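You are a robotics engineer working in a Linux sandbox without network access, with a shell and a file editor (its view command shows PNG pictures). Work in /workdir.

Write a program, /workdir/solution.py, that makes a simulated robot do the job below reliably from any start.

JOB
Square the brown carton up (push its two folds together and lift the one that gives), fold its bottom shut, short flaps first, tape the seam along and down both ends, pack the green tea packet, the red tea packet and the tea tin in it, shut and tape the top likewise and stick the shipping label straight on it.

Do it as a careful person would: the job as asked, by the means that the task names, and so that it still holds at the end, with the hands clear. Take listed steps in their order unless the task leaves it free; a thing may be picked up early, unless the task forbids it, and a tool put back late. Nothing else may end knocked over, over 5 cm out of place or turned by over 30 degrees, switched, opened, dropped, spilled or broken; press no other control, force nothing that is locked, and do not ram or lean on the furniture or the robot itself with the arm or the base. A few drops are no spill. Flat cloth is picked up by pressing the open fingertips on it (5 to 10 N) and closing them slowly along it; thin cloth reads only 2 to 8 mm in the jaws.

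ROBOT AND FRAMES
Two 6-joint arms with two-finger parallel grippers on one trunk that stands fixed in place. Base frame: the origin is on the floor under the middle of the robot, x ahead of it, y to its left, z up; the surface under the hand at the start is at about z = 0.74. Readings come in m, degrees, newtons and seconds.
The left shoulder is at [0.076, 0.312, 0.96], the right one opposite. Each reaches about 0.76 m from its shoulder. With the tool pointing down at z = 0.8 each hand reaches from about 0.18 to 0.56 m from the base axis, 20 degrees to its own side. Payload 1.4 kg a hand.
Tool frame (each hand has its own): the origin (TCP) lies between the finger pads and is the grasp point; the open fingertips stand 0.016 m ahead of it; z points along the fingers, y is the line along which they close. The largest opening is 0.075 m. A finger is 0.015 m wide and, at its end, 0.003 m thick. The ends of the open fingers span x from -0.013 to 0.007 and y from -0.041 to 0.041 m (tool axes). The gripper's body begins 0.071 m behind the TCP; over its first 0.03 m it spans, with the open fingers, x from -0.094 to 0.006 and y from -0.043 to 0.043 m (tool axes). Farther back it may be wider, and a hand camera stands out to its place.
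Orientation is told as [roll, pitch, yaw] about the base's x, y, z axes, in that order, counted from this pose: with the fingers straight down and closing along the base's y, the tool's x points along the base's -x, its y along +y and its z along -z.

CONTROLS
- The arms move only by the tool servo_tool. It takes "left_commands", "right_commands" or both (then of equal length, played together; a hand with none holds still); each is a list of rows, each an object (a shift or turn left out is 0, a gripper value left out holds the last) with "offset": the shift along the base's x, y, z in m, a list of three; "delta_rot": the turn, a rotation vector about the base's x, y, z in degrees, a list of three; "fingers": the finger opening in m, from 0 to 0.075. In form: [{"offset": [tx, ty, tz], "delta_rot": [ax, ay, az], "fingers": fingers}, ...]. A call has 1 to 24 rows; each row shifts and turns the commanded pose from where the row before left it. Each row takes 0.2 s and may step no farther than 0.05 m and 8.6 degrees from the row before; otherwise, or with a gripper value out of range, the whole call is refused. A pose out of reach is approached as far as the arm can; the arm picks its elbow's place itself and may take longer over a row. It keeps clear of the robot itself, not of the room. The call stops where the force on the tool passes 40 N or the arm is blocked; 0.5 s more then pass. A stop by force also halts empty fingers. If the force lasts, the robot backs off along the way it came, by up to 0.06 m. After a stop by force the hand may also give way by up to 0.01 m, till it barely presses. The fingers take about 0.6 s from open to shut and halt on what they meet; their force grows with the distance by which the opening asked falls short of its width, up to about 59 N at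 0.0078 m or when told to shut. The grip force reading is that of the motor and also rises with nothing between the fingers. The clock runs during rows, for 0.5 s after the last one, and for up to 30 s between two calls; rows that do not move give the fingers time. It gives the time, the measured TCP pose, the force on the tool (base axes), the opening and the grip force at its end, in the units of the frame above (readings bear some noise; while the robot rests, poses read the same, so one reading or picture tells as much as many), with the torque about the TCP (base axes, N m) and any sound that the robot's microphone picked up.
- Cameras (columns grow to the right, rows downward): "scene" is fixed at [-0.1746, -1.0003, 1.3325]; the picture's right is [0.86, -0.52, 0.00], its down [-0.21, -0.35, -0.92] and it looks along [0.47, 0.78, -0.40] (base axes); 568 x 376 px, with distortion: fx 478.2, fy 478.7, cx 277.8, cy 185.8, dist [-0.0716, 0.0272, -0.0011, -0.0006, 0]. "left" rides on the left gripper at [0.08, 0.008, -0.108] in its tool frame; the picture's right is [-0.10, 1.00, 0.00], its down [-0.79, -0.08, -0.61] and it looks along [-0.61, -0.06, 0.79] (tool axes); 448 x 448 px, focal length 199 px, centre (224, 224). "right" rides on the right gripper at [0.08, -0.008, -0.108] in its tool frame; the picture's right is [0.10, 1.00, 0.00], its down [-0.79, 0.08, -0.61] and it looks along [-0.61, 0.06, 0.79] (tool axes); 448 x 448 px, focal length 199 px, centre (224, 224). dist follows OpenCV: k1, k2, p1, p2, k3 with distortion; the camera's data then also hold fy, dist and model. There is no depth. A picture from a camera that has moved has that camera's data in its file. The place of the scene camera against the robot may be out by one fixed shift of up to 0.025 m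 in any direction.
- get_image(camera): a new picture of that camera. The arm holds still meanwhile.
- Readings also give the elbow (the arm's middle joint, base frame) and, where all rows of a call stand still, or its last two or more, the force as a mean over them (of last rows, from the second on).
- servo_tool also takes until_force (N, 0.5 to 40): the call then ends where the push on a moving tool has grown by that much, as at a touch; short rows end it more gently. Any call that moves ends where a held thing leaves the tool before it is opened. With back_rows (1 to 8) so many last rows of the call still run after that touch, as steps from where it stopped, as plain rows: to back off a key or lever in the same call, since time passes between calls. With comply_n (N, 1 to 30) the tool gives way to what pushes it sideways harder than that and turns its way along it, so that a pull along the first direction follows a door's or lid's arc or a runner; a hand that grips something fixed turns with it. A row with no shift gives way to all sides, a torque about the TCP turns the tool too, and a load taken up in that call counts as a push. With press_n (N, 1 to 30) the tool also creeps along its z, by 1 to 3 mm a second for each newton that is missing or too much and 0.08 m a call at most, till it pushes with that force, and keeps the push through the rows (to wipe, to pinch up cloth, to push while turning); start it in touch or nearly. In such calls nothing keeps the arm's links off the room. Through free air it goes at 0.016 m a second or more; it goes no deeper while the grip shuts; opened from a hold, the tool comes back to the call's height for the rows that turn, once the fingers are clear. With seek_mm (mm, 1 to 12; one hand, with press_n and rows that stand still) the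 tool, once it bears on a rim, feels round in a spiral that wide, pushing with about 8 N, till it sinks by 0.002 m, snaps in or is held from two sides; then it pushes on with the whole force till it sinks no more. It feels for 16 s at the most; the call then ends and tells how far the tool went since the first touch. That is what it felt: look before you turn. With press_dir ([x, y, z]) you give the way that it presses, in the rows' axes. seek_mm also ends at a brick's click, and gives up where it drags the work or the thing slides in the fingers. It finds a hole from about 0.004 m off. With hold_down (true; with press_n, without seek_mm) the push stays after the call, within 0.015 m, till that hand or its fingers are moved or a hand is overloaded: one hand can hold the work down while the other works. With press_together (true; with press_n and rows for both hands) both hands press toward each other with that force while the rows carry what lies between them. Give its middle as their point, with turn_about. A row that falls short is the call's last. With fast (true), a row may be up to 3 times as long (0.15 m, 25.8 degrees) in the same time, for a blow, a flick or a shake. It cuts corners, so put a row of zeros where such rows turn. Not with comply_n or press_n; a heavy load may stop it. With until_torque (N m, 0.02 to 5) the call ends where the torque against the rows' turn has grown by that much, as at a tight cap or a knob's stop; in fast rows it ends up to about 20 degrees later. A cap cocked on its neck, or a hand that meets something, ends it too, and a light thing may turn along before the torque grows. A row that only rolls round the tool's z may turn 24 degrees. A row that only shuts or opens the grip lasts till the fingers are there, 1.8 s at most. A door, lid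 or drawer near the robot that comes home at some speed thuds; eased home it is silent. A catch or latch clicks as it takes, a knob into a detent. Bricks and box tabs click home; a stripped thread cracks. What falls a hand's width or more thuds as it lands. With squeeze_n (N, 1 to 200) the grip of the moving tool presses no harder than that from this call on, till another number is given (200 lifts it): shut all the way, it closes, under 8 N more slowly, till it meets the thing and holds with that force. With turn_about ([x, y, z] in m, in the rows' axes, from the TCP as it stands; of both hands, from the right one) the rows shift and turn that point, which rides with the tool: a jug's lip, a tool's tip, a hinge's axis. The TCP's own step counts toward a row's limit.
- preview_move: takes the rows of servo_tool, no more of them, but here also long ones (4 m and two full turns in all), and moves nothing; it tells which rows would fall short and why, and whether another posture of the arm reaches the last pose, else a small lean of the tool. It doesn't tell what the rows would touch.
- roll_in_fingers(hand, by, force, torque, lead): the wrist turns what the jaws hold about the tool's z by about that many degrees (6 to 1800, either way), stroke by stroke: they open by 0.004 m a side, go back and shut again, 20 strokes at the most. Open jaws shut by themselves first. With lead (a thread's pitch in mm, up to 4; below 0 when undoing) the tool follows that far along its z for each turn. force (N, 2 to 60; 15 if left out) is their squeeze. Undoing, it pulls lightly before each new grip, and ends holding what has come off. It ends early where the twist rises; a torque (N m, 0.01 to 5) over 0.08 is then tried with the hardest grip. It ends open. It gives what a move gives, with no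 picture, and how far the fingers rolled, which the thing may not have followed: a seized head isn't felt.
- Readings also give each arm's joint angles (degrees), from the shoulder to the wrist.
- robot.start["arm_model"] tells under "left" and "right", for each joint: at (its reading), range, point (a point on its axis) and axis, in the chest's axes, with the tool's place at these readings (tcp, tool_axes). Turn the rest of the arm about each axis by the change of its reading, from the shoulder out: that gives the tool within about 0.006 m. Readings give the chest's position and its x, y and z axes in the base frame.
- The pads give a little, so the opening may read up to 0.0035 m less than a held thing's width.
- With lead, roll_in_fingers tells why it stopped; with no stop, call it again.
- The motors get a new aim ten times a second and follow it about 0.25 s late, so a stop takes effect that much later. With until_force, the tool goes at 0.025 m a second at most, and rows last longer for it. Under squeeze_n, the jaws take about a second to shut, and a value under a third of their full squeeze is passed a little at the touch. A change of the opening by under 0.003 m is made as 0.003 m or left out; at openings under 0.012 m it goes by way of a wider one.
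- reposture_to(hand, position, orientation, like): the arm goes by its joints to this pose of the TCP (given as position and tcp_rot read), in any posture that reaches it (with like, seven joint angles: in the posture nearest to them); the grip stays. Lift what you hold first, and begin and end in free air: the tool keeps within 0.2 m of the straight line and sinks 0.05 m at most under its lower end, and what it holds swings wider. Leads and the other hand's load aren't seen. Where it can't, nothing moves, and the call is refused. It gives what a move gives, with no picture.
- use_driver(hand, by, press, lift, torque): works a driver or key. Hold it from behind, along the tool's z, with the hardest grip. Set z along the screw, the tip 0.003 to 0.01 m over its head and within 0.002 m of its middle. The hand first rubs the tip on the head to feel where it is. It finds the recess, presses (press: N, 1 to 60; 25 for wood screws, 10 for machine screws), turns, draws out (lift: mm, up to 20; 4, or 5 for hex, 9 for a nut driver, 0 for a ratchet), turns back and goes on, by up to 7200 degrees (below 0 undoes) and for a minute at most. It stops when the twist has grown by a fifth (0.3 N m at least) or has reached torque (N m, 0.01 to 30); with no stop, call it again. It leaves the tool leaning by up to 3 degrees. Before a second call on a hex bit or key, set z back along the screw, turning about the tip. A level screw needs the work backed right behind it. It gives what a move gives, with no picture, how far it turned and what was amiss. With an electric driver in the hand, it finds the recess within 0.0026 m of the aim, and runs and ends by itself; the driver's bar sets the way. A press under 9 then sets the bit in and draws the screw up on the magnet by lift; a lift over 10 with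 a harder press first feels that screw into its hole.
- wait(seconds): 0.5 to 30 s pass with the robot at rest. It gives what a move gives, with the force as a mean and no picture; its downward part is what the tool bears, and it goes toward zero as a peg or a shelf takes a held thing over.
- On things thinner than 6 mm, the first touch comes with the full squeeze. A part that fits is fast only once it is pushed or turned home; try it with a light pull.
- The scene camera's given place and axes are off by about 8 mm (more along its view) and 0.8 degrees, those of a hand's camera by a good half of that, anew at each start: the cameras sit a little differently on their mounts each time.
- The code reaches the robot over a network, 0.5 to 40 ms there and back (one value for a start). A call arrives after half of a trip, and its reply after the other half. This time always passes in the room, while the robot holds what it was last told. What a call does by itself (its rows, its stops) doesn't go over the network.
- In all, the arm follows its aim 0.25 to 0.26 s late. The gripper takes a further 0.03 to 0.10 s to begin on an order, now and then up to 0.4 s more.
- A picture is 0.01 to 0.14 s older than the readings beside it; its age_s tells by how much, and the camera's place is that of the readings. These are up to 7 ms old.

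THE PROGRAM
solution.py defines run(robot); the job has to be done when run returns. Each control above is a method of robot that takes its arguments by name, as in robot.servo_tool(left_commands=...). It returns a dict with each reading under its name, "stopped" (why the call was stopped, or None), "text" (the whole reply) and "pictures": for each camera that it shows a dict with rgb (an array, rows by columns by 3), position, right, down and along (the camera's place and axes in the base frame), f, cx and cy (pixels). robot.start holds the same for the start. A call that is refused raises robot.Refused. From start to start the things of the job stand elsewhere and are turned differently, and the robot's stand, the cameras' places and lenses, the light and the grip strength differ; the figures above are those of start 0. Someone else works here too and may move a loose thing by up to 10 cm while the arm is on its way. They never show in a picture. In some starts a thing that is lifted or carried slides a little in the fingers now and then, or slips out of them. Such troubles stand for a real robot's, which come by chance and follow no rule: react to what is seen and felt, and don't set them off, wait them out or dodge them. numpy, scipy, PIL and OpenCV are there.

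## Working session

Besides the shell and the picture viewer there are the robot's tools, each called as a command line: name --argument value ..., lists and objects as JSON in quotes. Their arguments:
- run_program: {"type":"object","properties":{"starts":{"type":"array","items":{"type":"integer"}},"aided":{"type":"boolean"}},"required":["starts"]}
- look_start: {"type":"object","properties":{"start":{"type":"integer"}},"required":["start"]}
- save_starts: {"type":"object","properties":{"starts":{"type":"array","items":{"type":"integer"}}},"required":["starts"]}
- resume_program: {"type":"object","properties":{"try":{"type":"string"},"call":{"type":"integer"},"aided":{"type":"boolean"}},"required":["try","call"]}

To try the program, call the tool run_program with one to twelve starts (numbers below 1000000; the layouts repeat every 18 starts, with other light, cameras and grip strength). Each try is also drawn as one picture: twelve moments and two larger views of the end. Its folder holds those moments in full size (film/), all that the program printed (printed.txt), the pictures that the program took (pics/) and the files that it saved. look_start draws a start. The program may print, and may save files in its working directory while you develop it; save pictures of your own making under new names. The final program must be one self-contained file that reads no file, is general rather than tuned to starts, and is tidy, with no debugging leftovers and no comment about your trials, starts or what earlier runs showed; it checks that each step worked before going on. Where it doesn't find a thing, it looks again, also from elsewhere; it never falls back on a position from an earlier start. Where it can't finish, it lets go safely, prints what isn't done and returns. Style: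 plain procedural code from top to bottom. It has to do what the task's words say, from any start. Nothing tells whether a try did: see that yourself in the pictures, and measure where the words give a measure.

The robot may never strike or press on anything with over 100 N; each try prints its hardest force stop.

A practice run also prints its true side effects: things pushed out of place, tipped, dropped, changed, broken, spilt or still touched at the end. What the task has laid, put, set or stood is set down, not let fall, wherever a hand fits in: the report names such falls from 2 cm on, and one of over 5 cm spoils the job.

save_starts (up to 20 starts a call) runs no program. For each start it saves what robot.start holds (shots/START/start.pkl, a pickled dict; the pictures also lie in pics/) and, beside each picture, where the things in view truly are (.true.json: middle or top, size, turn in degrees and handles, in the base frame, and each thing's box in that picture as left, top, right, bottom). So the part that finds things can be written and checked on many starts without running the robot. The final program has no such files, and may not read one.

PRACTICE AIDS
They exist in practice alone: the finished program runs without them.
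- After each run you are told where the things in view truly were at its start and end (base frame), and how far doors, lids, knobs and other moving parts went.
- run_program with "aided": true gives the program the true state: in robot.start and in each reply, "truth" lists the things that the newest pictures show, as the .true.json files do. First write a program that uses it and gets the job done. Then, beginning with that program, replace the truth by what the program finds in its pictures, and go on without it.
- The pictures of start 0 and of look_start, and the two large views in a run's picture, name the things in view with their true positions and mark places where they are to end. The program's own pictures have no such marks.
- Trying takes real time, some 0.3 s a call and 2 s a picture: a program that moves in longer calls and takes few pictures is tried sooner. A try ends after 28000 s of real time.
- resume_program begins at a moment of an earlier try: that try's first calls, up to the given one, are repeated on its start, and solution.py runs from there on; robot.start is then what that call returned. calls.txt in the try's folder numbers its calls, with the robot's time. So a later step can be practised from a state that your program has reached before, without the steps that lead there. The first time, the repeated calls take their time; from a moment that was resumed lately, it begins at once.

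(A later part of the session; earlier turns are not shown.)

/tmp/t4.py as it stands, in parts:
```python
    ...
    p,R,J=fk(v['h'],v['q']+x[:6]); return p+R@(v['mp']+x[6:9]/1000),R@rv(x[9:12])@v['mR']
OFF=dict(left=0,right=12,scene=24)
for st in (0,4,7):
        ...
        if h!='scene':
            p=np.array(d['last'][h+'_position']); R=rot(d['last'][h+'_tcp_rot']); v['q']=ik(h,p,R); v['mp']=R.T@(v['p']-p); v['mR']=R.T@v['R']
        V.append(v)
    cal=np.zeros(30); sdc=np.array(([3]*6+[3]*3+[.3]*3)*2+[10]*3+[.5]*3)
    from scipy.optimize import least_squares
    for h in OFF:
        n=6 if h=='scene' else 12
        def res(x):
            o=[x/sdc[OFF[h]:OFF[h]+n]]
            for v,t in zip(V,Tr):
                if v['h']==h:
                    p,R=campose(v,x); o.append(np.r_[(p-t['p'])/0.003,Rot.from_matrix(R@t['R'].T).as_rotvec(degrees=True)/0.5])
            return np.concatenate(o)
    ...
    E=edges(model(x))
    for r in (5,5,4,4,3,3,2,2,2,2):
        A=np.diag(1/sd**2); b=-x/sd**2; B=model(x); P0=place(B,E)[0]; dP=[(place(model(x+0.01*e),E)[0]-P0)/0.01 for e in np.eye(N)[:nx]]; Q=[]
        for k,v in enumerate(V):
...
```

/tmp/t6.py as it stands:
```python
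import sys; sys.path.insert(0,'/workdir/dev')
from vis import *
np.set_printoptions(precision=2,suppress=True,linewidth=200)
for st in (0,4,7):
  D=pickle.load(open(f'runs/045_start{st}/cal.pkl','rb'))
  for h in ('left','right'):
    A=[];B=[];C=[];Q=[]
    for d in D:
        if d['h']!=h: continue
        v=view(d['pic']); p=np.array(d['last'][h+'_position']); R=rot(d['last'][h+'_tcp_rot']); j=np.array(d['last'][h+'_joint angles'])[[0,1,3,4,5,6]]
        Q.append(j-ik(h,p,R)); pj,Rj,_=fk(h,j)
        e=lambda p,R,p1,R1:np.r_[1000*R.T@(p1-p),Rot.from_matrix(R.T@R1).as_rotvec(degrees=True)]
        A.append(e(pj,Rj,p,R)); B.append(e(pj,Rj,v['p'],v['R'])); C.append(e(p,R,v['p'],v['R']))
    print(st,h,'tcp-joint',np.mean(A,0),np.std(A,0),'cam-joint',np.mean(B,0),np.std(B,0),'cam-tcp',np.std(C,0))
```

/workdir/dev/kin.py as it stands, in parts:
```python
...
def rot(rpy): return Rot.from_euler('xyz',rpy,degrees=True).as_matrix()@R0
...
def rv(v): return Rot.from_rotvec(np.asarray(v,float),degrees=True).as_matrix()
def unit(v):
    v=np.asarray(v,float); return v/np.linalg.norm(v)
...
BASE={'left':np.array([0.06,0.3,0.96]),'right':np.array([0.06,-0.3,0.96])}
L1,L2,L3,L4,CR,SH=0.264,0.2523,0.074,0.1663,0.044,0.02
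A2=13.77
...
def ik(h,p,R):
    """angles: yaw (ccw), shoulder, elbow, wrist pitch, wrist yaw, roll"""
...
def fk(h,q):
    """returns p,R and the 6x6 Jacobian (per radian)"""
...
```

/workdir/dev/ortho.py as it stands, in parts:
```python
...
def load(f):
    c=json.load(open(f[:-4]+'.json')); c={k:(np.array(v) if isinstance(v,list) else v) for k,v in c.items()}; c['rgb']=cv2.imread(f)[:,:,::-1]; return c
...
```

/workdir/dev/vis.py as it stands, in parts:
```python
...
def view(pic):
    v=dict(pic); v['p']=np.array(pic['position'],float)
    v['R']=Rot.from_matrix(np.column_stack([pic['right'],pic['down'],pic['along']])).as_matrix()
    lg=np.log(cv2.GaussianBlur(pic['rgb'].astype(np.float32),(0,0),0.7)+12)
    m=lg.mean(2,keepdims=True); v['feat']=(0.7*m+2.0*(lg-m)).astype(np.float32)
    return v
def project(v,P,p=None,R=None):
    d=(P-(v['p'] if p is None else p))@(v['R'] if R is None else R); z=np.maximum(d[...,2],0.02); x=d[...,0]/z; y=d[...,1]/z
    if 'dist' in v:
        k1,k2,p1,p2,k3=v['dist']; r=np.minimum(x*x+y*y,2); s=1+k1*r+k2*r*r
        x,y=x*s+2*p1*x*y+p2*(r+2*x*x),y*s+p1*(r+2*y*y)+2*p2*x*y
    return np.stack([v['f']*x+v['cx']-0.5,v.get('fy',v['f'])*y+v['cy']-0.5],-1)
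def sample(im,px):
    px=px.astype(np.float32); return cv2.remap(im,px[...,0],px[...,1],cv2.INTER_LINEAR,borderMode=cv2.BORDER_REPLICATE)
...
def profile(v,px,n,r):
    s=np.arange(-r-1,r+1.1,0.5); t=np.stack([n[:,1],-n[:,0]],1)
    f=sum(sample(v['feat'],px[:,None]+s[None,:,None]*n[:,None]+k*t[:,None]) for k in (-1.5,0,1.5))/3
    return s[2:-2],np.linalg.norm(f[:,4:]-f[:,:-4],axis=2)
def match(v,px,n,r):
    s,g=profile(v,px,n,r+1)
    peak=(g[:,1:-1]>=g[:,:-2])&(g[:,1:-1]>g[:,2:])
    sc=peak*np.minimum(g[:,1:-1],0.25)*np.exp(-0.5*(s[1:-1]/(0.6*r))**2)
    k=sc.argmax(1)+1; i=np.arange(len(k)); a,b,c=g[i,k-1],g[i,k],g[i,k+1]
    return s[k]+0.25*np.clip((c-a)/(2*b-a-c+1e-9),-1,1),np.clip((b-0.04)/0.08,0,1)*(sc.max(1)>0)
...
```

```bash
cd /workdir; sed -i 's/Q.append(j-ik(h,p,R));/j[4]=180-j[4]; j=j if h=="right" else j*[1,1,1,1,1,1]; Q.append(np.r_[j,ik(h,p,R)]);/; s/^    print(st,h,/    if st==0: print(np.array(Q)[:3])\n    print(st,h,/' /tmp/t6.py; python3 /tmp/t6.py; python3 -c "
import pickle;S=pickle.load(open('/workdir/shots/4/start.pkl','rb'));print(S['arm_model']['left'])"
```

```text
[[  50.     12.1   101.     32.4    84.    101.4   -50.03   12.11  101.     32.32   96.03 -101.46]
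 [  27.4   -12.    135.9    13.9   111.     63.5   -27.4   -12.01  135.94   13.84   68.91  -63.53]
 [  61.7    29.9    59.4    70.8    65.     62.1   -61.75   29.94   59.41   70.82  115.04  -62.11]]
0 left tcp-joint [ 133.16 -296.   -218.96   37.65   -0.02   14.34] [340.03 302.01  70.35  52.62   0.05  96.06] cam-joint [ 115.   -266.01 -259.35  -34.51   16.32   -9.21] [274.32 279.05  73.51  38.99  70.87  81.55] cam-tcp [0.31 0.48 0.19 0.1  0.08 0.09]
[[ 32.9   18.4   77.5   77.1   69.2   26.    32.94  18.42  77.64  77.07  69.2   26.01]
 [-25.1  -30.7  144.8   31.2  130.4  -33.5  -25.2  -30.69 144.69  31.28 130.45 -33.57]
 [  2.3   -6.5  115.    42.8   90.5   49.7    2.38  -6.54 115.    42.76  90.46  49.75]]
0 right tcp-joint [ 0.05  0.01  0.03  0.01 -0.01  0.  ] [0.26 0.22 0.28 0.07 0.05 0.05] cam-joint [  78.94   -7.85 -107.77  -30.58  -27.77   81.1 ] [0.58 1.03 0.37 0.09 0.08 0.09] cam-tcp [0.59 0.99 0.41 0.07 0.09 0.09]
4 left tcp-joint [ 133.58 -296.02 -219.14   37.65   -0.03   14.41] [341.32 301.61  71.84  52.64   0.08  96.16] cam-joint [ 115.31 -266.22 -259.59  -34.33   16.21   -9.35] [275.38 278.98  75.23  39.26  70.85  81.88] cam-tcp [0.33 0.35 0.27 0.14 0.14 0.13]
4 right tcp-joint [-0.04 -0.05 -0.03 -0.02 -0.    0.02] [0.25 0.19 0.31 0.04 0.04 0.05] cam-joint [  80.34   -8.28 -108.64  -30.62  -27.66   81.11] [0.75 0.9  0.32 0.16 0.13 0.16] cam-tcp [0.7  0.92 0.28 0.15 0.12 0.14]
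7 left tcp-joint [ 131.99 -295.72 -218.22   37.53   -0.     14.14] [340.36 301.72  72.07  52.69   0.05  95.91] cam-joint [ 114.21 -266.05 -258.74  -34.61   16.5    -9.21] [274.7  279.19  74.66  38.99  70.91  81.76] cam-tcp [0.31 0.51 0.27 0.15 0.08 0.1 ]
7 right tcp-joint [ 0.15  0.02 -0.02  0.    0.02  0.  ] [0.17 0.2  0.16 0.04 0.03 0.05] cam-joint [  79.03   -7.58 -107.78  -30.65  -27.76   81.15] [0.58 0.92 0.42 0.12 0.09 0.15] cam-tcp [0.54 0.97 0.42 0.13 0.1  0.16]
{'at': [-19.98, 6.11, 0.0, 102.36, 72.13, 90.6, -19.32], 'range': [[-148.0, 173.0], [-88.0, 118.0], [0.0, 0.0], [2.0, 175.0], [-88.0, 88.0], [2.0, 178.0], [-118.0, 118.0]], 'point': [[0.06, 0.3, -0.0409], [0.0788, 0.3068, 0.0], [0.0788, 0.3068, 0.0], [0.1052, 0.3164, 0.2625], [0.3415, 0.4023, 0.2418], [0.3779, 0.4156, 0.1674], [0.3403, 0.4023, 0.1325]], 'axis': [[0.0, 0.0, -1.0], [-0.3417, 0.9398, 0.0], [0.0, 0.0, 0.0], [-0.3417, 0.9398, 0.0], [-0.3417, 0.9398, 0.0], [0.9398, 0.3417, -0.0103], [0.0133, -0.0062, 0.9999]], 'slides': [False, False, False, False, False, False, False], 'tcp': [0.2945, 0.4026, 0.0021], 'tool_axes': [[-0.9998, -0.0116, 0.0132], [-0.0115, 0.9999, 0.0064], [-0.0133, 0.0062, -0.9999]]}
```

```bash
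cd /workdir; cat > /tmp/t7.py <<'E'
import sys; sys.path.insert(0,'/workdir/dev')
from vis import *
M={'left':[], 'right':[]}
for st in range(18):
    S=pickle.load(open(f'shots/{st}/start.pkl','rb'))
    for h in M:
        v=view(S['pictures'][h]); p=np.array(S[h+'_position']); R=rot(S[h+'_tcp_rot']); M[h].append(np.r_[1000*R.T@(v['p']-p),Rot.from_matrix(R.T@v['R']).as_rotvec(degrees=True)])
for h in M: print(h,np.mean(M[h],0),np.std(M[h],0))
ims=[]
for st in (0,4,7):
  D=pickle.load(open(f'runs/045_start{st}/cal.pkl','rb')); Jn=pickle.load(open(f'/tmp/joint{st}.pkl','rb'))
  for h,o in (('left',0),('right',12)):
    K=[i for i,d in enumerate(D) if d['h']==h and d['last'][h+'_finger_gap']>0.07]
    g=np.mean([np.abs(np.gradient(np.log(D[i]['pic']['rgb'].astype(np.float32).mean(2)+12),axis=1))+np.abs(np.gradient(np.log(D[i]['pic']['rgb'].astype(np.float32).mean(2)+12),axis=0)) for i in K],0)
    m=np.mean(M[h],0); x=Jn[0]['cal'][o:o+12]; v=dict(D[K[0]]['pic']); v['p']=(m[:3]+x[6:9])/1000; v['R']=rv(x[9:12])@rv(m[3:])
    z,u=np.meshgrid(0.025-np.arange(500)*0.0002,np.arange(200)*0.0002,indexing='ij'); row=[]
    for s in (-1,1):
        P=np.stack([0.007+0*z,s*(0.03+u),z],-1); row.append(sample(g,project(v,P)))
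    z,u=np.meshgrid(0.025-np.arange(500)*0.0002,np.arange(400)*0.0002,indexing='ij')
    for s in (-1,1):
        P=np.stack([0.015-u,s*0.0375+0*z,z],-1); row.append(sample(g,project(v,P)))
    ims.append(np.hstack(row))
im=np.clip(np.stack([np.mean(ims[0::2],0),np.mean(ims[1::2],0),ims[1]],0)*600,0,255).astype(np.uint8)
out=[]
for a in im:
    a=cv2.cvtColor(a,cv2.COLOR_GRAY2BGR)
    for y in range(25,500,50): a[y,::4]=(0,200,0)
    for x in list(range(0,400,50))+list(range(425,1200,50)): a[::4,x]=(0,200,0)
    out.append(a)
cv2.imwrite('pics/a.png',np.vstack(out))
E
python3 /tmp/t7.py
```

```text
left [  79.7491    7.8221 -106.9242  -28.4541  -31.3524   91.7794] [0.2361 0.1914 0.1765 0.0577 0.0706 0.0565]
right [  79.7296   -7.9399 -108.3439  -30.5757  -27.7071   81.1094] [1.0405 0.8455 0.137  0.0665 0.0576 0.0669]
```

View /workdir/pics/a.png

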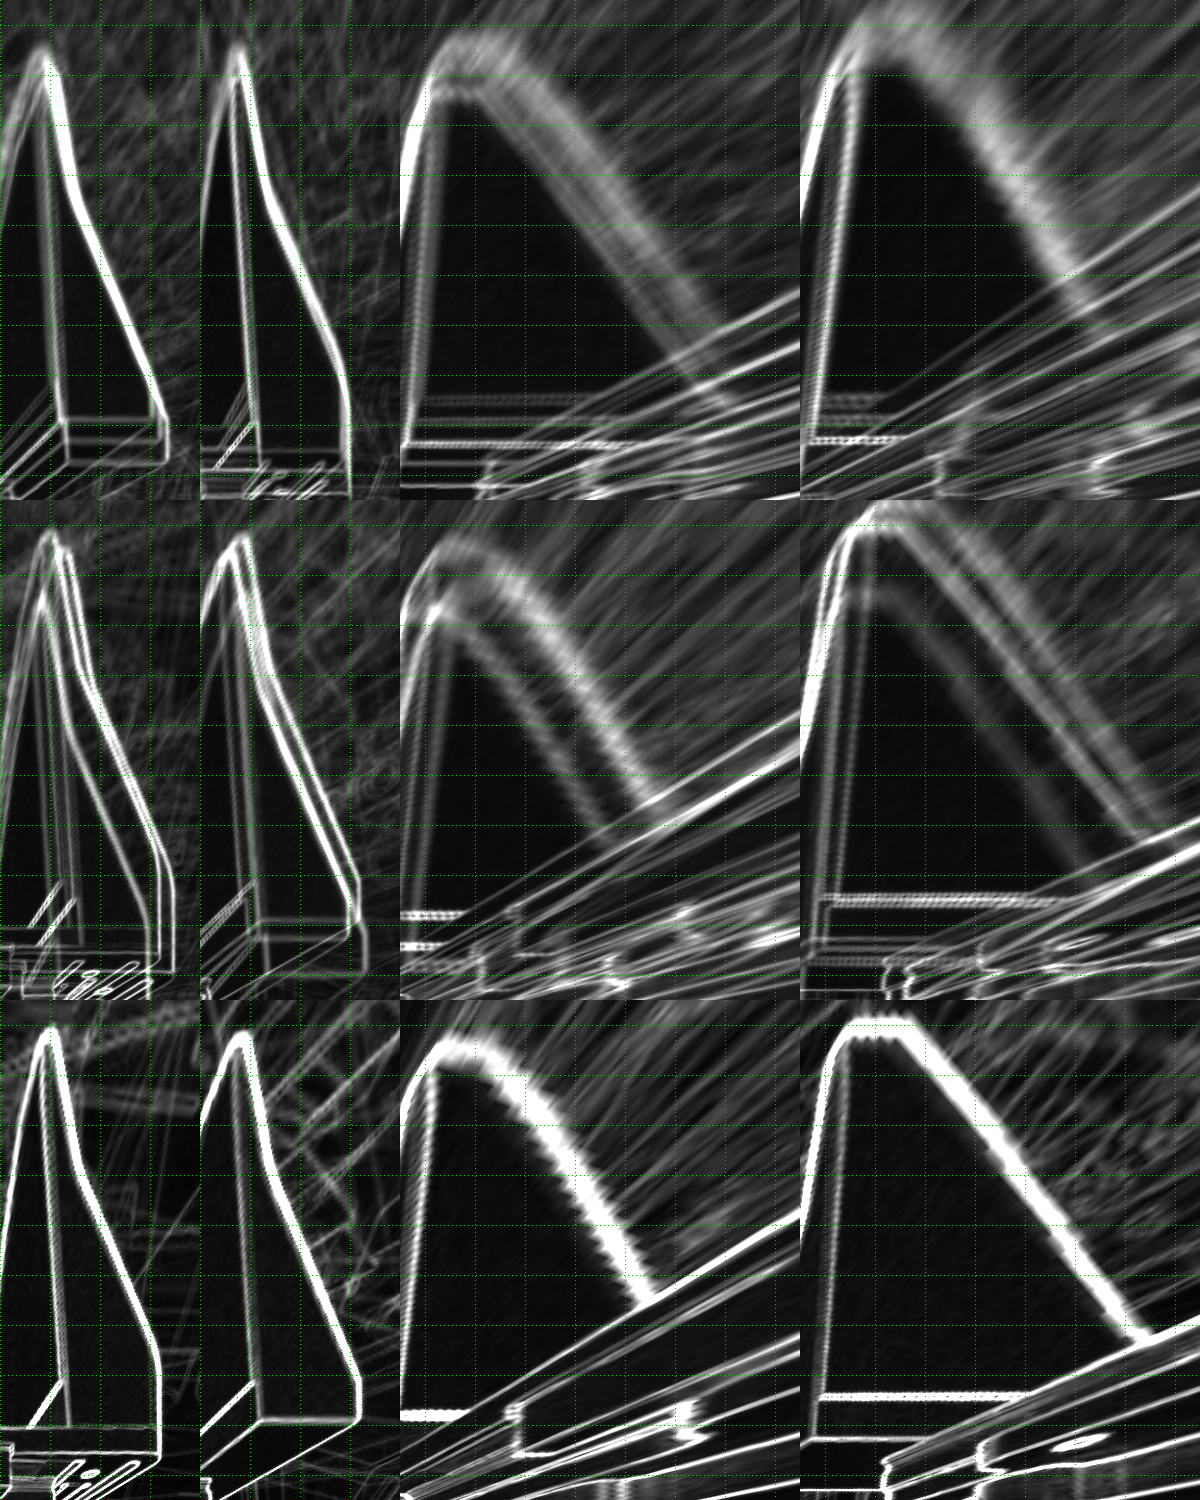

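```bash
cd /workdir; cat > /tmp/t8.py <<'E'
import sys; sys.path.insert(0,'/workdir/dev')
from vis import *
np.set_printoptions(precision=2,suppress=True,linewidth=200)
MOUNT={'left':np.array([79.75,7.82,-106.92,-28.454,-31.352,91.779]),'right':np.array([79.73,-7.94,-108.34,-30.576,-27.707,81.109])}
s0=np.array([2.8, 9,7.5,-12, 12,23,-53, -11,14, -42,-24.]); sds=np.array([.5, .5,2,2, 1,2,2, 2,1, 4,1])
def fingers(s,g):
    L=[((7,s[0],16),s[1:4],12),(s[1:4],s[4:7],18),((s[7],0,s[8]),(s[9],0,s[10]),18),((7,1.3,16),(7,1.5,16),5)]
    P=[];D=[]
    for side in (-1,1):
        for a,b,n in L:
            a,b=(np.array([u[0]/1000,side*(g/2+u[1]/1000),u[2]/1000]) for u in (a,b))
            for k in np.linspace(0.1,0.9,n): P.append(a+(b-a)*k); D.append(unit(b-a))
    return np.array(P),np.array(D)
Gs=[]
for st in range(18):
    S=pickle.load(open(f'shots/{st}/start.pkl','rb'))
    for h in MOUNT:
        V=[view(S['pictures'][h])]
        if st in (0,4,7):
            D=pickle.load(open(f'runs/045_start{st}/cal.pkl','rb')); V+=[view(d['pic']) for d in D if d['h']==h and d['last'][h+'_finger_gap']>0.07][:5]
        Gs.append(dict(st=st,h=h,V=V,x=np.zeros(6)))
def cam(g,x): m=MOUNT[g['h']]; return (m[:3]+x[:3])/1000,rv(x[3:])@rv(m[3:])
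def setup(g,s):
    P,D=fingers(s,0.075); v=g['V'][0]; px=project(v,P,*cam(g,g['x'])); t=project(v,P+0.001*D,*cam(g,g['x']))-px
    n=np.stack([-t[:,1],t[:,0]],1)/np.linalg.norm(t,axis=1,keepdims=True)
    J=np.stack([((project(v,P,*cam(g,g['x']+0.01*e))-px)*n).sum(1)/0.01 for e in np.eye(6)],1)
    return P,px,n,J
rng=np.random.default_rng(0); sdm=np.array([6,6,6,.3,.3,.3])
for g in Gs:
    for sd in (1,0.3,0.15):
        P,px,n,J=setup(g,s0); pr=np.mean([np.minimum(profile(v,px,n,40)[1],0.4) for v in g['V']],0); pr=cv2.GaussianBlur(pr,(0,0),sigmaX=3,sigmaY=0.01)
        W=rng.normal(size=(5000,6))*sdm*sd*[1,1,1,0,0,0]; k=np.clip(np.round((W@J.T+40)*2).astype(int),0,160); g['x']=g['x']+W[pr[np.arange(len(P)),k].mean(1).argmax()]
s=s0.copy(); ns=len(s)
for r in (4,4,3,3,3,2,2,2,2,2):
    N=ns+6*len(Gs); sd=np.r_[sds,np.tile(sdm,len(Gs))]; x=np.r_[s-s0,np.concatenate([g['x'] for g in Gs])]; A=np.diag(1/sd**2); b=-x/sd**2
    for k,g in enumerate(Gs):
        P,px,n,Jm=setup(g,s); J=np.zeros((len(P),N)); J[:,ns+6*k:ns+6*k+6]=Jm
        for i in range(ns): J[:,i]=((project(g['V'][0],fingers(s+0.01*np.eye(ns)[i],0.075)[0],*cam(g,g['x']))-px)*n).sum(1)/0.01
        q=[]
        for v in g['V']:
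            d,w=match(v,px,n,r); w=w/(1+(d/(0.35*r))**2); q.append((w.mean(),np.sqrt((w*d*d).sum()/w.sum()))); w=w/len(g['V']); A+=J.T@(w[:,None]*J); b+=J.T@(w*d)
        g['q']=np.mean(q,0)
    dx=np.linalg.solve(A,b); s=s+dx[:ns]
    for k,g in enumerate(Gs): g['x']=g['x']+dx[ns+6*k:ns+6*k+6]
print(s)
for g in Gs: print(g['st'],g['h'],g['x'],g['q'],'along %.1f'%(g['x'][:3]@[-.61,0,.79]))
for h in MOUNT: print(np.mean([g['x'] for g in Gs if g['h']==h],0),np.std([g['x'] for g in Gs if g['h']==h],0))
pickle.dump({(g['st'],g['h']):g['x'] for g in Gs},open('/tmp/mounts.pkl','wb'))
E
time python3 /tmp/t8.py
```

```text
[  2.6    8.55   6.44 -12.11   9.75  22.47 -53.46  -7.16  13.34 -33.07 -24.38]
0 left [ 4.58  0.78 -6.02 -0.   -0.03  0.04] [0.81 0.34] along -7.5
0 right [-7.58 -0.14  7.51 -0.01  0.16 -0.04] [0.91 0.21] along 10.6
1 left [ 5.08 -3.07 -4.98 -0.28 -0.03  0.15] [0.88 0.26] along -7.0
1 right [ 3.5  -2.07  7.86  0.4   0.31 -0.17] [0.88 0.26] along 4.1
2 left [ 3.39  4.09 -5.64 -0.33 -0.35  0.14] [0.88 0.25] along -6.5
2 right [ 2.34 -6.69  4.77 -0.08 -0.01  0.09] [0.84 0.29] along 2.3
3 left [-2.2  -2.13  3.14 -0.1   0.05  0.09] [0.87 0.27] along 3.8
3 right [ 2.77  0.5  -7.49  0.11 -0.05 -0.15] [0.91 0.22] along -7.6
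4 left [-0.53 -2.67  8.56 -0.07 -0.35 -0.04] [0.83 0.3 ] along 7.1
4 right [-0.43 -1.49 -3.   -0.2  -0.05  0.15] [0.86 0.26] along -2.1
5 left [11.01  2.86 -5.91 -0.37  0.14  0.14] [0.89 0.23] along -11.4
5 right [-0.36 -3.07  2.6  -0.03 -0.21  0.09] [0.91 0.23] along 2.3
6 left [-0.42  2.67 -4.43 -0.31 -0.12  0.21] [0.87 0.26] along -3.2
6 right [-1.48 -0.03 -0.05 -0.14 -0.24  0.07] [0.93 0.19] along 0.9
7 left [ 0.91 -0.19  3.06 -0.2   0.    0.12] [0.83 0.3 ] along 1.9
7 right [-0.38  4.61  6.06 -0.1  -0.01 -0.07] [0.93 0.17] along 5.0
8 left [-0.55  0.54  2.4  -0.28  0.3   0.05] [0.94 0.17] along 2.2
8 right [-2.12  1.19  5.19  0.02 -0.12  0.01] [0.89 0.24] along 5.4
9 left [ 0.1  -1.84 -3.36 -0.25 -0.3   0.21] [0.88 0.26] along -2.7
9 right [ 0.49 -2.04  4.31  0.02  0.04  0.05] [0.92 0.21] along 3.1
10 left [-1.56 -2.16  3.69 -0.32  0.03  0.13] [0.94 0.17] along 3.9
10 right [ 0.01  0.64  2.17 -0.31 -0.29  0.15] [0.91 0.2 ] along 1.7
11 left [ 6.12  3.44 -5.08 -0.38  0.03  0.21] [0.8  0.35] along -7.8
11 right [-2.82  2.65  7.81  0.19  0.07 -0.22] [0.89 0.24] along 7.9
12 left [-7.11 -1.83  6.76  0.02  0.12  0.11] [0.9  0.23] along 9.7
12 right [-4.41  0.67 11.53 -0.05  0.2  -0.02] [0.92 0.2 ] along 11.8
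13 left [ 4.42  3.15  3.63 -0.23  0.15  0.16] [0.94 0.18] along 0.2
13 right [10.72 -2.11 -2.2   0.04  0.07 -0.03] [0.93 0.19] along -8.3
14 left [ 2.81  0.51 -6.07 -0.3   0.07  0.13] [0.92 0.2 ] along -6.5
14 right [-2.88 -1.36  8.77 -0.21  0.11  0.14] [0.93 0.16] along 8.7
15 left [-6.34 -0.14 13.2  -0.17 -0.05  0.13] [0.96 0.15] along 14.3
15 right [-1.57 -0.61  1.88  0.07  0.08 -0.06] [0.91 0.21] along 2.4
16 left [ 5.08  7.9  -0.65 -0.56  0.41  0.09] [0.84 0.31] along -3.6
16 right [-1.79  1.71  0.73  0.3  -0.16 -0.25] [0.92 0.2 ] along 1.7
17 left [ 8.   -0.95 -7.86  0.12  0.32 -0.11] [0.91 0.22] along -11.1
17 right [ 1.8  -1.84 -3.66  0.15 -0.23 -0.08] [0.86 0.28] along -4.0
[ 1.82  0.61 -0.31 -0.22  0.02  0.11] [4.56 2.83 5.9  0.16 0.21 0.08]
[-0.23 -0.53  3.05  0.01 -0.02 -0.02] [3.72 2.4  4.87 0.18 0.16 0.12]
real	0m4.510s
user	0m7.919s
sys	0m0.284s
```

```bash
cd /workdir; python3 - <<'E'
s=open('/tmp/t4.py').read()
s=s.replace("    from scipy.optimize import least_squares\n","""    from scipy.optimize import least_squares
    Mn=pickle.load(open('/tmp/mounts.pkl','rb')); mu=np.zeros(30)
    for h in ('left','right'): mu[OFF[h]+6:OFF[h]+12]=Mn[st,h]; sdc[OFF[h]+6:OFF[h]+9]=0.7
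""")
s=s.replace("o=[x/sdc[OFF[h]:OFF[h]+n]]","o=[(x-mu[OFF[h]:OFF[h]+n])/sdc[OFF[h]:OFF[h]+n]]").replace("b=-x/sd**2;","b=-(x-np.r_[np.zeros(nx),mu,np.zeros(6*len(V))])/sd**2;")
s=s.replace("v['q']=ik(h,p,R); v['mp']=R.T@(v['p']-p); v['mR']=R.T@v['R']","m=MOUNT[h]; v['mp']=m[:3]/1000; v['mR']=rv(m[3:]); R=v['R']@v['mR'].T; v['q']=ik(h,v['p']-R@v['mp'],R)")
s=s.replace("OFF=dict","MOUNT={'left':np.array([79.75,7.82,-106.92,-28.454,-31.352,91.779]),'right':np.array([79.73,-7.94,-108.34,-30.576,-27.707,81.109])}\nOFF=dict")
s=s.replace("if st==0:","if st==4:").replace("for r in (5,5,4,4,3,3,2,2,2,2)","for r in (7,7,6,6,5,5,4,4,3,3,3,3,2,2,2,2,2,2)")
open('/tmp/t4.py','w').write(s)
E
python3 /tmp/t4.py
```

```text
0 obj [ 0.56  0.11  0.11 -0.03 -0.26  0.01  0.12 -0.32 -0.12 -0.21 -0.5  -0.   -0.63  1.09 -0.32]
left [-0.03  0.22 -0.2   0.95  1.03 -0.52  3.55  0.79 -5.73  0.32  0.15 -0.  ]
right [-1.32  0.81 -0.76  1.41  1.66  3.54 -8.26 -0.34  8.42 -0.17  0.55  0.09]
scene [ 13.32 -10.     1.51  -0.03   0.11   0.29]
sd [0.15 0.18 0.21 0.21 0.16 0.28 0.51 0.56 0.64 0.14 0.14 0.24]
right dev rms [0.2  0.25 0.23 0.21 0.22 0.4 ]
left dev rms [0.26 0.27 0.21 0.22 0.28 0.25]
4 obj [ 0.15  0.55  0.45  0.14 -0.05  0.05  0.14 -0.28  0.08 -0.02 -0.02 -0.11]
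left [ 0.68  0.85 -1.16  2.08 -0.46 -2.07 -0.78 -2.91  8.03  0.24 -0.48  0.04]
right [ 0.17 -1.95  1.69 -2.47  0.48 -0.73 -0.02 -1.72 -5.18 -0.29 -0.28  0.22]
scene [ -1.44 -12.4   -6.04   0.33   0.67  -0.01]
sd [0.15 0.18 0.21 0.22 0.17 0.29 0.51 0.56 0.64 0.14 0.14 0.25]
right dev rms [0.56 0.3  0.27 0.47 0.26 0.43]
left dev rms [0.19 0.26 0.31 0.18 0.23 0.18]
0 0.59 [ 0.65  0.21  0.32 -0.3  -0.17  0.6 ] [33. 18. 78. 77. 69. 25.] [1 1 1 1 1 1]
1 0.49 [-0.77 -0.49 -0.65  1.29  0.11 -0.07] [-25. -31. 145.  32. 130. -33.] [-1 -1  1 -1  1 -1]
2 0.53 [-0.73 -0.66  0.37 -0.23  0.75 -0.77] [  2.  -6. 115.  43.  91.  49.] [ 1  1 -1  1 -1  1]
3 0.5 [-0.25  0.34  0.21 -0.51  0.15 -0.04] [ 16.  22.  78.  70.  94. -87.] [ 1  1 -1  1  1 -1]
4 0.54 [ 0.13 -0.37 -0.2   0.07  0.01  0.35] [ 23. -19. 108.  68.  87. -86.] [ 1 -1  1 -1 -1  1]
5 0.55 [ 0.26  0.    0.12 -0.15 -0.1   0.  ] [ 25.   7.  95.  66.  82. -45.] [ 1  1 -1 -1 -1  1]
6 0.59 [-0.44  0.22 -0.22 -0.1   0.02 -0.59] [ -7.   8.  79.  79. 109. -30.] [-1  1 -1  1  1  1]
7 0.56 [ 1.02 -0.1  -0.25  0.77 -0.38  0.41] [ 39.  -9. 117.  49.  58.  39.] [ 1 -1  1 -1 -1  1]
8 0.58 [-0.91  0.27  0.07 -0.25 -0.05 -0.49] [-13.  17.  81.  69. 119. -29.] [-1  1 -1  1  1 -1]
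9 0.6 [-0.06 -0.08  0.35 -0.4  -0.11  0.01] [ 5. 17. 89. 68. 90. 61.] [ 1 -1  1 -1 -1  1]
10 0.62 [ 0.7   0.17  0.08 -0.05 -0.05  0.72] [35. 12. 75. 79. 66. 39.] [ 1 -1 -1  1 -1 -1]
11 0.58 [ 0.34  0.07 -0.01 -0.14 -0.33  0.28] [ 21.   3.  94.  64.  89. -22.] [-1 -1  1 -1  1 -1]
12 0.55 [ 0.21  0.3  -0.1  -0.27  0.02 -0.  ] [ 14.  13.  78.  76.  89. -18.] [-1  1 -1  1  1  1]
13 0.58 [-0.14  0.07 -0.03  0.19  0.16 -0.42] [14. 26. 80. 69. 72. 89.] [ 1  1  1 -1 -1  1]
14 0.62 [-0.01  0.36  0.27 -0.18 -0.14  0.16] [ -50.   12.  101.   32.   96. -101.] [-1 -1  1 -1  1 -1]
15 0.56 [-0.06 -0.16  0.47 -0.11  0.22 -0.15] [-28. -13. 137.  13.  69. -64.] [ 1 -1  1 -1 -1  1]
16 0.65 [-0.04  0.46 -0.01 -0.29 -0.31 -0.26] [-62.  30.  59.  71. 115. -62.] [-1  1 -1  1  1  1]
17 0.71 [-0.13  0.11 -0.03 -0.03  0.3  -0.06] [-45.  25.  82.  46.  87.  14.] [ 1 -1  1 -1 -1  1]
18 0.6 [ 0.16 -0.23  0.24  0.08 -0.22 -0.14] [-41.  11. 107.  31.  79.  51.] [ 1 -1  1 -1 -1  1]
19 0.7 [ 0.19 -0.11 -0.43 -0.15  0.09  0.13] [-26.  21.  90.  46.  76.  55.] [ 1  1 -1  1 -1  1]
20 0.67 [ 0.09 -0.04 -0.2  -0.1   0.12 -0.12] [-32.  33.  63.  61.  72.  18.] [-1  1 -1  1 -1 -1]
21 0.6 [-0.41 -0.07  0.47  0.21 -0.17  0.34] [-66.   4. 109.  29. 109.  -9.] [-1 -1  1 -1  1 -1]
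22 0.59 [-0.03  0.28  0.13 -0.02  0.08  0.16] [-50.  14.  94.  40.  94. -79.] [ 1  1 -1  1 -1 -1]
23 0.59 [ 0.12 -0.03 -0.01  0.11 -0.3   0.2 ] [-44.  10. 110.  33.  81.  93.] [ 1 -1  1 -1 -1  1]
24 0.5 [ 0.43 -0.47 -0.62  0.39  0.08 -0.03] [-9. 26. 88. 51. 45. 57.] [ 1  1 -1  1 -1 -1]
25 0.55 [-0.25 -0.22 -0.2   0.28 -0.32 -0.09] [-32.  11.  97.  41.  68.  51.] [-1 -1  1 -1  1 -1]
26 0.65 [-0.06 -0.17  0.19 -0.07  0.4  -0.27] [-41.  15.  91.  43. 100. -16.] [-1  1 -1  1  1 -1]
27 0.6 [ 0.01  0.31 -0.32 -0.05  0.16  0.07] [-48.  42.  39.  73. 101. -51.] [-1  1 -1  1  1 -1]
7 obj [-0.14  0.19  0.24 -0.12  0.32 -0.02  0.46 -0.63  0.01 -0.11 -0.22  0.08 -0.16  0.33  0.35]
left [-1.19  0.19 -0.72 -0.05  2.46  1.3   0.51 -0.11  2.68  0.04 -0.06  0.09]
right [-0.06  0.94 -0.97  0.58 -0.44 -1.27 -0.11  4.63  5.97 -0.   -0.16 -0.09]
scene [22.24 -2.69  2.76  0.48 -0.2  -0.45]
sd [0.15 0.18 0.21 0.21 0.17 0.28 0.52 0.56 0.64 0.14 0.14 0.25]
right dev rms [0.2  0.24 0.22 0.14 0.2  0.28]
left dev rms [0.25 0.33 0.23 0.24 0.3  0.24]
```

```bash
cd /workdir; cat > /tmp/t9.py <<'E'
import sys; sys.path.insert(0,'/workdir/dev')
from vis import *
import kin
from scipy.optimize import least_squares
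np.set_printoptions(precision=2,suppress=True,linewidth=220)
Mn=pickle.load(open('/tmp/mounts.pkl','rb'))
def gravity(h,q):
    p,R,J=fk(h,q); a,q2,q3,q4=np.radians(q[:4])
    com=R@[-0.035,0,-0.12]; t=J.T@np.r_[-9.8*Z*0.8,np.cross(com,-9.8*Z*0.8)]
    s2,s3=np.sin(q2),np.sin(q2+q3-np.radians(A2))
    t[1]+=9.8*(2.0*L1*s2+1.2*L2*s3); t[2]+=9.8*1.2*L2*s3
    return t
Ls=np.array([kin.L1,kin.L2,kin.L3,kin.L4,kin.CR])
for name,ex in dict(none=[0]*25,base=[4]*3+[0]*22,basetilt=[4]*3+[.4]*2+[0]*20,links=[0]*5+[3]*5+[0]*15,gain=[0]*10+[2]*6+[0]*9,flex=[0]*16+[.1,.1,1]+[0]*6,dirn=[0]*19+[.3]*6).items():
  ex=np.array(ex,float); tot=[]
  for st in (0,4,7):
    D=pickle.load(open(f'/tmp/joint{st}.pkl','rb'))
    for h in ('right','left'):
        S=[d for d in D if d['h']==h]
        for i,d in enumerate(S): d['tau']=gravity(h,d['q']); d['dir']=np.sign(d['q']-S[i-1]['q'])*(i>0)
        def res(x,d):
            e=x[12:]*ex; kin.L1,kin.L2,kin.L3,kin.L4,kin.CR=Ls+e[5:10]/1000
            q=d['q']+x[:6]+e[10:16]/100*(d['q']-[0,0,90,50,90,0])+np.r_[0,e[16:19]*(d['tau'][1:4]-[6,5,.3]),0,0]+e[19:]*d['dir']
            p,R,J=kin.fk(h,q); T=rv([e[3],e[4],0]); p=BASE[h]+T@(p-BASE[h])+e[:3]/1000; R=T@R
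            kin.L1,kin.L2,kin.L3,kin.L4,kin.CR=Ls
            pc=p+R@(d['mp']+x[6:9]/1000); Rc=R@rv(x[9:12])@d['mR']; w=Rot.from_matrix(d['R']@Rc.T).as_rotvec()
            return np.r_[(d['p']-pc+np.cross(w,p-pc))*1000,np.degrees(w)]
        mu=np.r_[np.zeros(6),Mn[st,h],np.zeros(25)]; sd=np.r_[[3]*6,[.7]*3,[.3]*3,[1]*25]
        r=least_squares(lambda x:np.concatenate([res(x,d)/[1.5,1.5,1.5,.3,.3,.3] for d in S]+[(x-mu)/sd]),mu,loss='soft_l1')
        rms=np.sqrt(np.mean([res(r.x,d)**2 for d in S],0)); tot.append(rms)
        if name in('base','flex','gain'): print('  ',st,h,r.x[:6],(r.x[12:]*ex)[ex>0],rms)
  print(name,np.sqrt(np.mean(np.square(tot),0)))
E
time python3 /tmp/t9.py
```

```text
none [1.16 1.24 2.01 0.19 0.25 0.28]
   0 right [-0.96  0.56 -0.29  1.3   1.51  3.98] [ 2.08 -1.73  0.21] [0.79 0.83 1.05 0.17 0.18 0.28]
   0 left [ 0.02  0.27  0.24  0.62  0.91 -0.5 ] [ 0.25 -0.19  0.89] [1.15 0.95 2.39 0.2  0.35 0.25]
   4 right [ 0.14 -0.39  0.78 -3.23  0.55 -0.72] [-7.57 -1.9   4.07] [1.05 1.34 0.76 0.16 0.21 0.31]
   4 left [ 0.86  1.01 -0.44  1.27 -0.71 -1.81] [-0.85 -0.56  3.45] [1.72 1.09 2.64 0.22 0.27 0.29]
   7 right [ 0.09  1.02 -0.19 -0.28 -0.63 -1.1 ] [-0.08 -0.6   3.24] [0.57 0.89 1.44 0.15 0.17 0.28]
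   7 left [-0.79  0.64 -0.28 -0.9   2.13  1.69] [-2.91 -0.74  3.79] [1.2  1.15 2.2  0.19 0.23 0.27]
base [1.14 1.06 1.88 0.18 0.24 0.28]
basetilt [1.01 1.   1.1  0.17 0.2  0.27]
links [0.99 1.   1.88 0.19 0.25 0.28]
   0 right [-1.29  0.97 -0.79  1.51  1.55  3.64] [-0.04 -0.88 -0.16 -0.43 -0.11 -0.11] [0.84 0.76 1.13 0.19 0.15 0.27]
   0 left [ 0.02  0.4   0.05  0.73  0.87 -0.47] [-0.03 -0.88 -0.92 -1.72 -0.38  0.12] [1.14 0.96 2.27 0.17 0.26 0.23]
   4 right [-0.14 -2.07  1.59 -2.06  0.53 -0.73] [ 2.04  1.41 -0.65 -2.49 -0.08 -0.24] [1.   1.21 0.76 0.15 0.22 0.27]
   4 left [ 1.23  0.82 -1.09  2.01 -0.67 -1.92] [ 1.12 -0.08 -0.24 -1.76 -0.02  0.05] [1.24 0.89 2.5  0.15 0.25 0.23]
   7 right [-0.07  0.98 -1.04  0.68 -0.63 -1.19] [ 0.53  0.2   0.44 -0.53 -0.57 -0.16] [0.62 0.74 1.43 0.13 0.12 0.21]
   7 left [-0.65  0.13 -0.64 -0.16  2.23  1.38] [ 1.05  0.16 -0.44 -1.67 -0.   -0.06] [1.16 1.05 2.13 0.16 0.23 0.2 ]
gain [1.02 0.95 1.82 0.16 0.21 0.24]
   0 right [-1.29  0.91 -0.79  1.44  1.56  3.65] [-0.07  0.01  0.04] [0.82 0.78 1.12 0.18 0.17 0.28]
   0 left [ 0.04  0.28 -0.05  0.68  0.92 -0.53] [-0.    0.02  1.61] [1.05 0.97 2.31 0.17 0.26 0.25]
   4 right [ 0.13 -1.69  2.17 -3.26  0.56 -0.75] [ 0.1  -0.01  0.16] [1.15 1.89 1.03 0.19 0.22 0.31]
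   4 left [ 0.74  0.92 -1.11  1.78 -0.62 -2.  ] [-0.01  0.02  2.09] [1.38 1.18 2.52 0.16 0.22 0.29]
   7 right [ 0.01  1.02 -0.87  0.44 -0.6  -1.21] [-0.03  0.02  0.5 ] [0.63 0.9  1.44 0.14 0.15 0.28]
   7 left [-1.12  0.22 -0.68 -0.33  2.27  1.32] [0.03 0.02 1.74] [0.92 1.42 2.15 0.17 0.22 0.27]
flex [1.02 1.25 1.86 0.17 0.21 0.28]
dirn [0.98 1.2  1.9  0.16 0.17 0.22]
real	1m13.303s
user	1m7.715s
sys	0m0.084s
```

```bash
cd /workdir; cat > /tmp/t10.py <<'E'
import sys; sys.path.insert(0,'/workdir/dev')
from vis import *
np.set_printoptions(precision=2,suppress=True,linewidth=220)
exec(open('/tmp/t9.py').read().split("Mn=pickle.load(open('/tmp/mounts.pkl','rb'))")[1].split('Ls=')[0])
for st in (0,4,7):
    D=pickle.load(open(f'/tmp/joint{st}.pkl','rb'))
    for h in ('right','left'):
        S=[d for d in D if d['h']==h]; qc=np.array([ik(h,*d['cmd']) for d in S]); qr=np.array([ik(h,np.array(d['last'][h+'_position']),rot(d['last'][h+'_tcp_rot'])) for d in S])
        e=(qr-qc)[1:]; dq=np.diff(qc,axis=0); tau=np.array([gravity(h,q) for q in qc[1:]]); o=[]
        for j in range(6):
            A=np.c_[np.ones(len(e)),np.tanh(dq[:,j]/1.5)]; c=np.linalg.lstsq(A,e[:,j],rcond=None)[0]; o.append((*c,np.std(e[:,j]-A@c)))
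        o=np.array(o); print(st,h,'bias',o[:,0],'fric',o[:,1],'res',o[:,2])
        if st==4 and h=='right':
            for k in range(len(e)): print('   ',e[k],dq[k].round(),tau[k][1:4],(S[k+1]['q']-qr[k+1]))
E
python3 /tmp/t10.py
```

```text
0 right bias [ 0.01  0.01 -0.06  0.16  0.01 -0.03] fric [ 0.06 -0.18 -0.18 -0.69 -0.75 -0.9 ] res [0.16 0.21 0.32 0.39 0.47 0.57]
0 left bias [ 0.14 -0.03  0.08 -0.1  -0.33  0.15] fric [-0.1  -0.36 -0.29 -1.11 -1.   -1.05] res [0.19 0.24 0.34 0.53 0.45 0.39]
4 right bias [-0.03 -0.03 -0.01  0.11 -0.17  0.1 ] fric [-0.1  -0.09 -0.06 -0.66 -1.03 -1.21] res [0.21 0.22 0.32 0.42 0.59 0.65]
    [ 0.59  0.01 -0.52  1.7  -2.41  2.13] [-58. -50.  68. -48.  63. -60.] [1.57 5.33 0.47] [-0.5  -0.05  0.    0.25  0.53 -0.79]
    [-0.14  0.27 -0.07 -0.95  1.03 -1.91] [ 27.  25. -30.  13. -42.  85.] [4.54 5.33 0.4 ] [-0.15 -0.04 -0.03  0.27 -0.08  0.08]
    [-0.03 -0.41  0.57 -0.67 -0.25  0.35] [  14.   29.  -38.   27.    5. -138.] [7.91 5.09 0.15] [-0.12 -0.36  0.52 -0.09  0.04 -0.16]
    [-0.2  -0.14  0.22 -0.09  0.83 -0.38] [  7. -41.  30.  -3.  -9.   2.] [2.91 5.15 0.36] [-0.2  -0.35  0.18  0.23  0.13 -0.26]
    [ 0.01 -0.3   0.06  0.6   0.56 -1.63] [  2.  26. -13.  -2.  -4.  42.] [6.05 5.08 0.14] [-0.1  -0.19  0.24  0.08  0.06  0.03]
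    [-0.3  -0.23  0.21 -0.11 -0.45 -0.47] [-31.   1. -16.  14.  28.  15.] [6.01 4.9  0.15] [-0.14 -0.15  0.14  0.16  0.05 -0.16]
    [-0.31 -0.02  0.11  0.98  1.77 -1.82] [ 46. -17.  38. -31. -53.  70.] [4.17 5.24 0.31] [-0.09 -0.25  0.27 -0.11 -0.02  0.01]
    [-0.13  0.27 -0.63 -0.58 -1.7   1.3 ] [-53.  26. -35.  21.  64. -71.] [7.19 5.05 0.12] [-0.11 -0.07  0.06  0.26  0.2  -0.41]
    [-0.14 -0.06  0.32  0.17  0.33 -0.26] [ 18.  -0.   6.  -2. -31.  91.] [7.14 5.03 0.09] [-0.15 -0.1   0.17  0.06  0.07 -0.25]
    [-0.09  0.3   0.04 -0.5   0.99  0.82] [ 31.  -5. -14.  12. -25. -23.] [6.39 4.89 0.17] [-0.07 -0.3   0.4  -0.02 -0.   -0.13]
    [ 0.22  0.19 -0.36  1.04 -1.1   1.91] [-15.  -9.  20. -17.  25. -62.] [5.61 5.17 0.26] [-0.07 -0.33  0.41 -0.08  0.2  -0.34]
    [-0.09 -0.35  0.21 -0.4   0.12 -0.54] [ -6.  11. -17.  13.  -1.   6.] [6.74 4.97 0.13] [-0.09 -0.36  0.42 -0.01  0.04 -0.12]
    [ 0.06 -0.08 -0.19  0.69  0.68 -1.59] [  0.  12.   2.  -8. -18. 107.] [8.24 5.05 0.11] [-0.14 -0.21  0.27 -0.03  0.04  0.06]
4 left bias [-0.04 -0.22  0.31 -0.14 -0.2   0.03] fric [-0.03 -0.29 -0.26 -1.1  -1.11 -1.17] res [0.18 0.23 0.34 0.52 0.44 0.59]
7 right bias [-0.05  0.02  0.02  0.11 -0.09  0.06] fric [-0.   -0.35 -0.34 -0.82 -0.95 -1.11] res [0.17 0.23 0.38 0.4  0.5  0.57]
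7 left bias [ 0.06 -0.27  0.26  0.03 -0.27 -0.01] fric [-0.04 -0.22 -0.21 -1.02 -0.94 -0.8 ] res [0.13 0.18 0.25 0.57 0.53 0.43]
```

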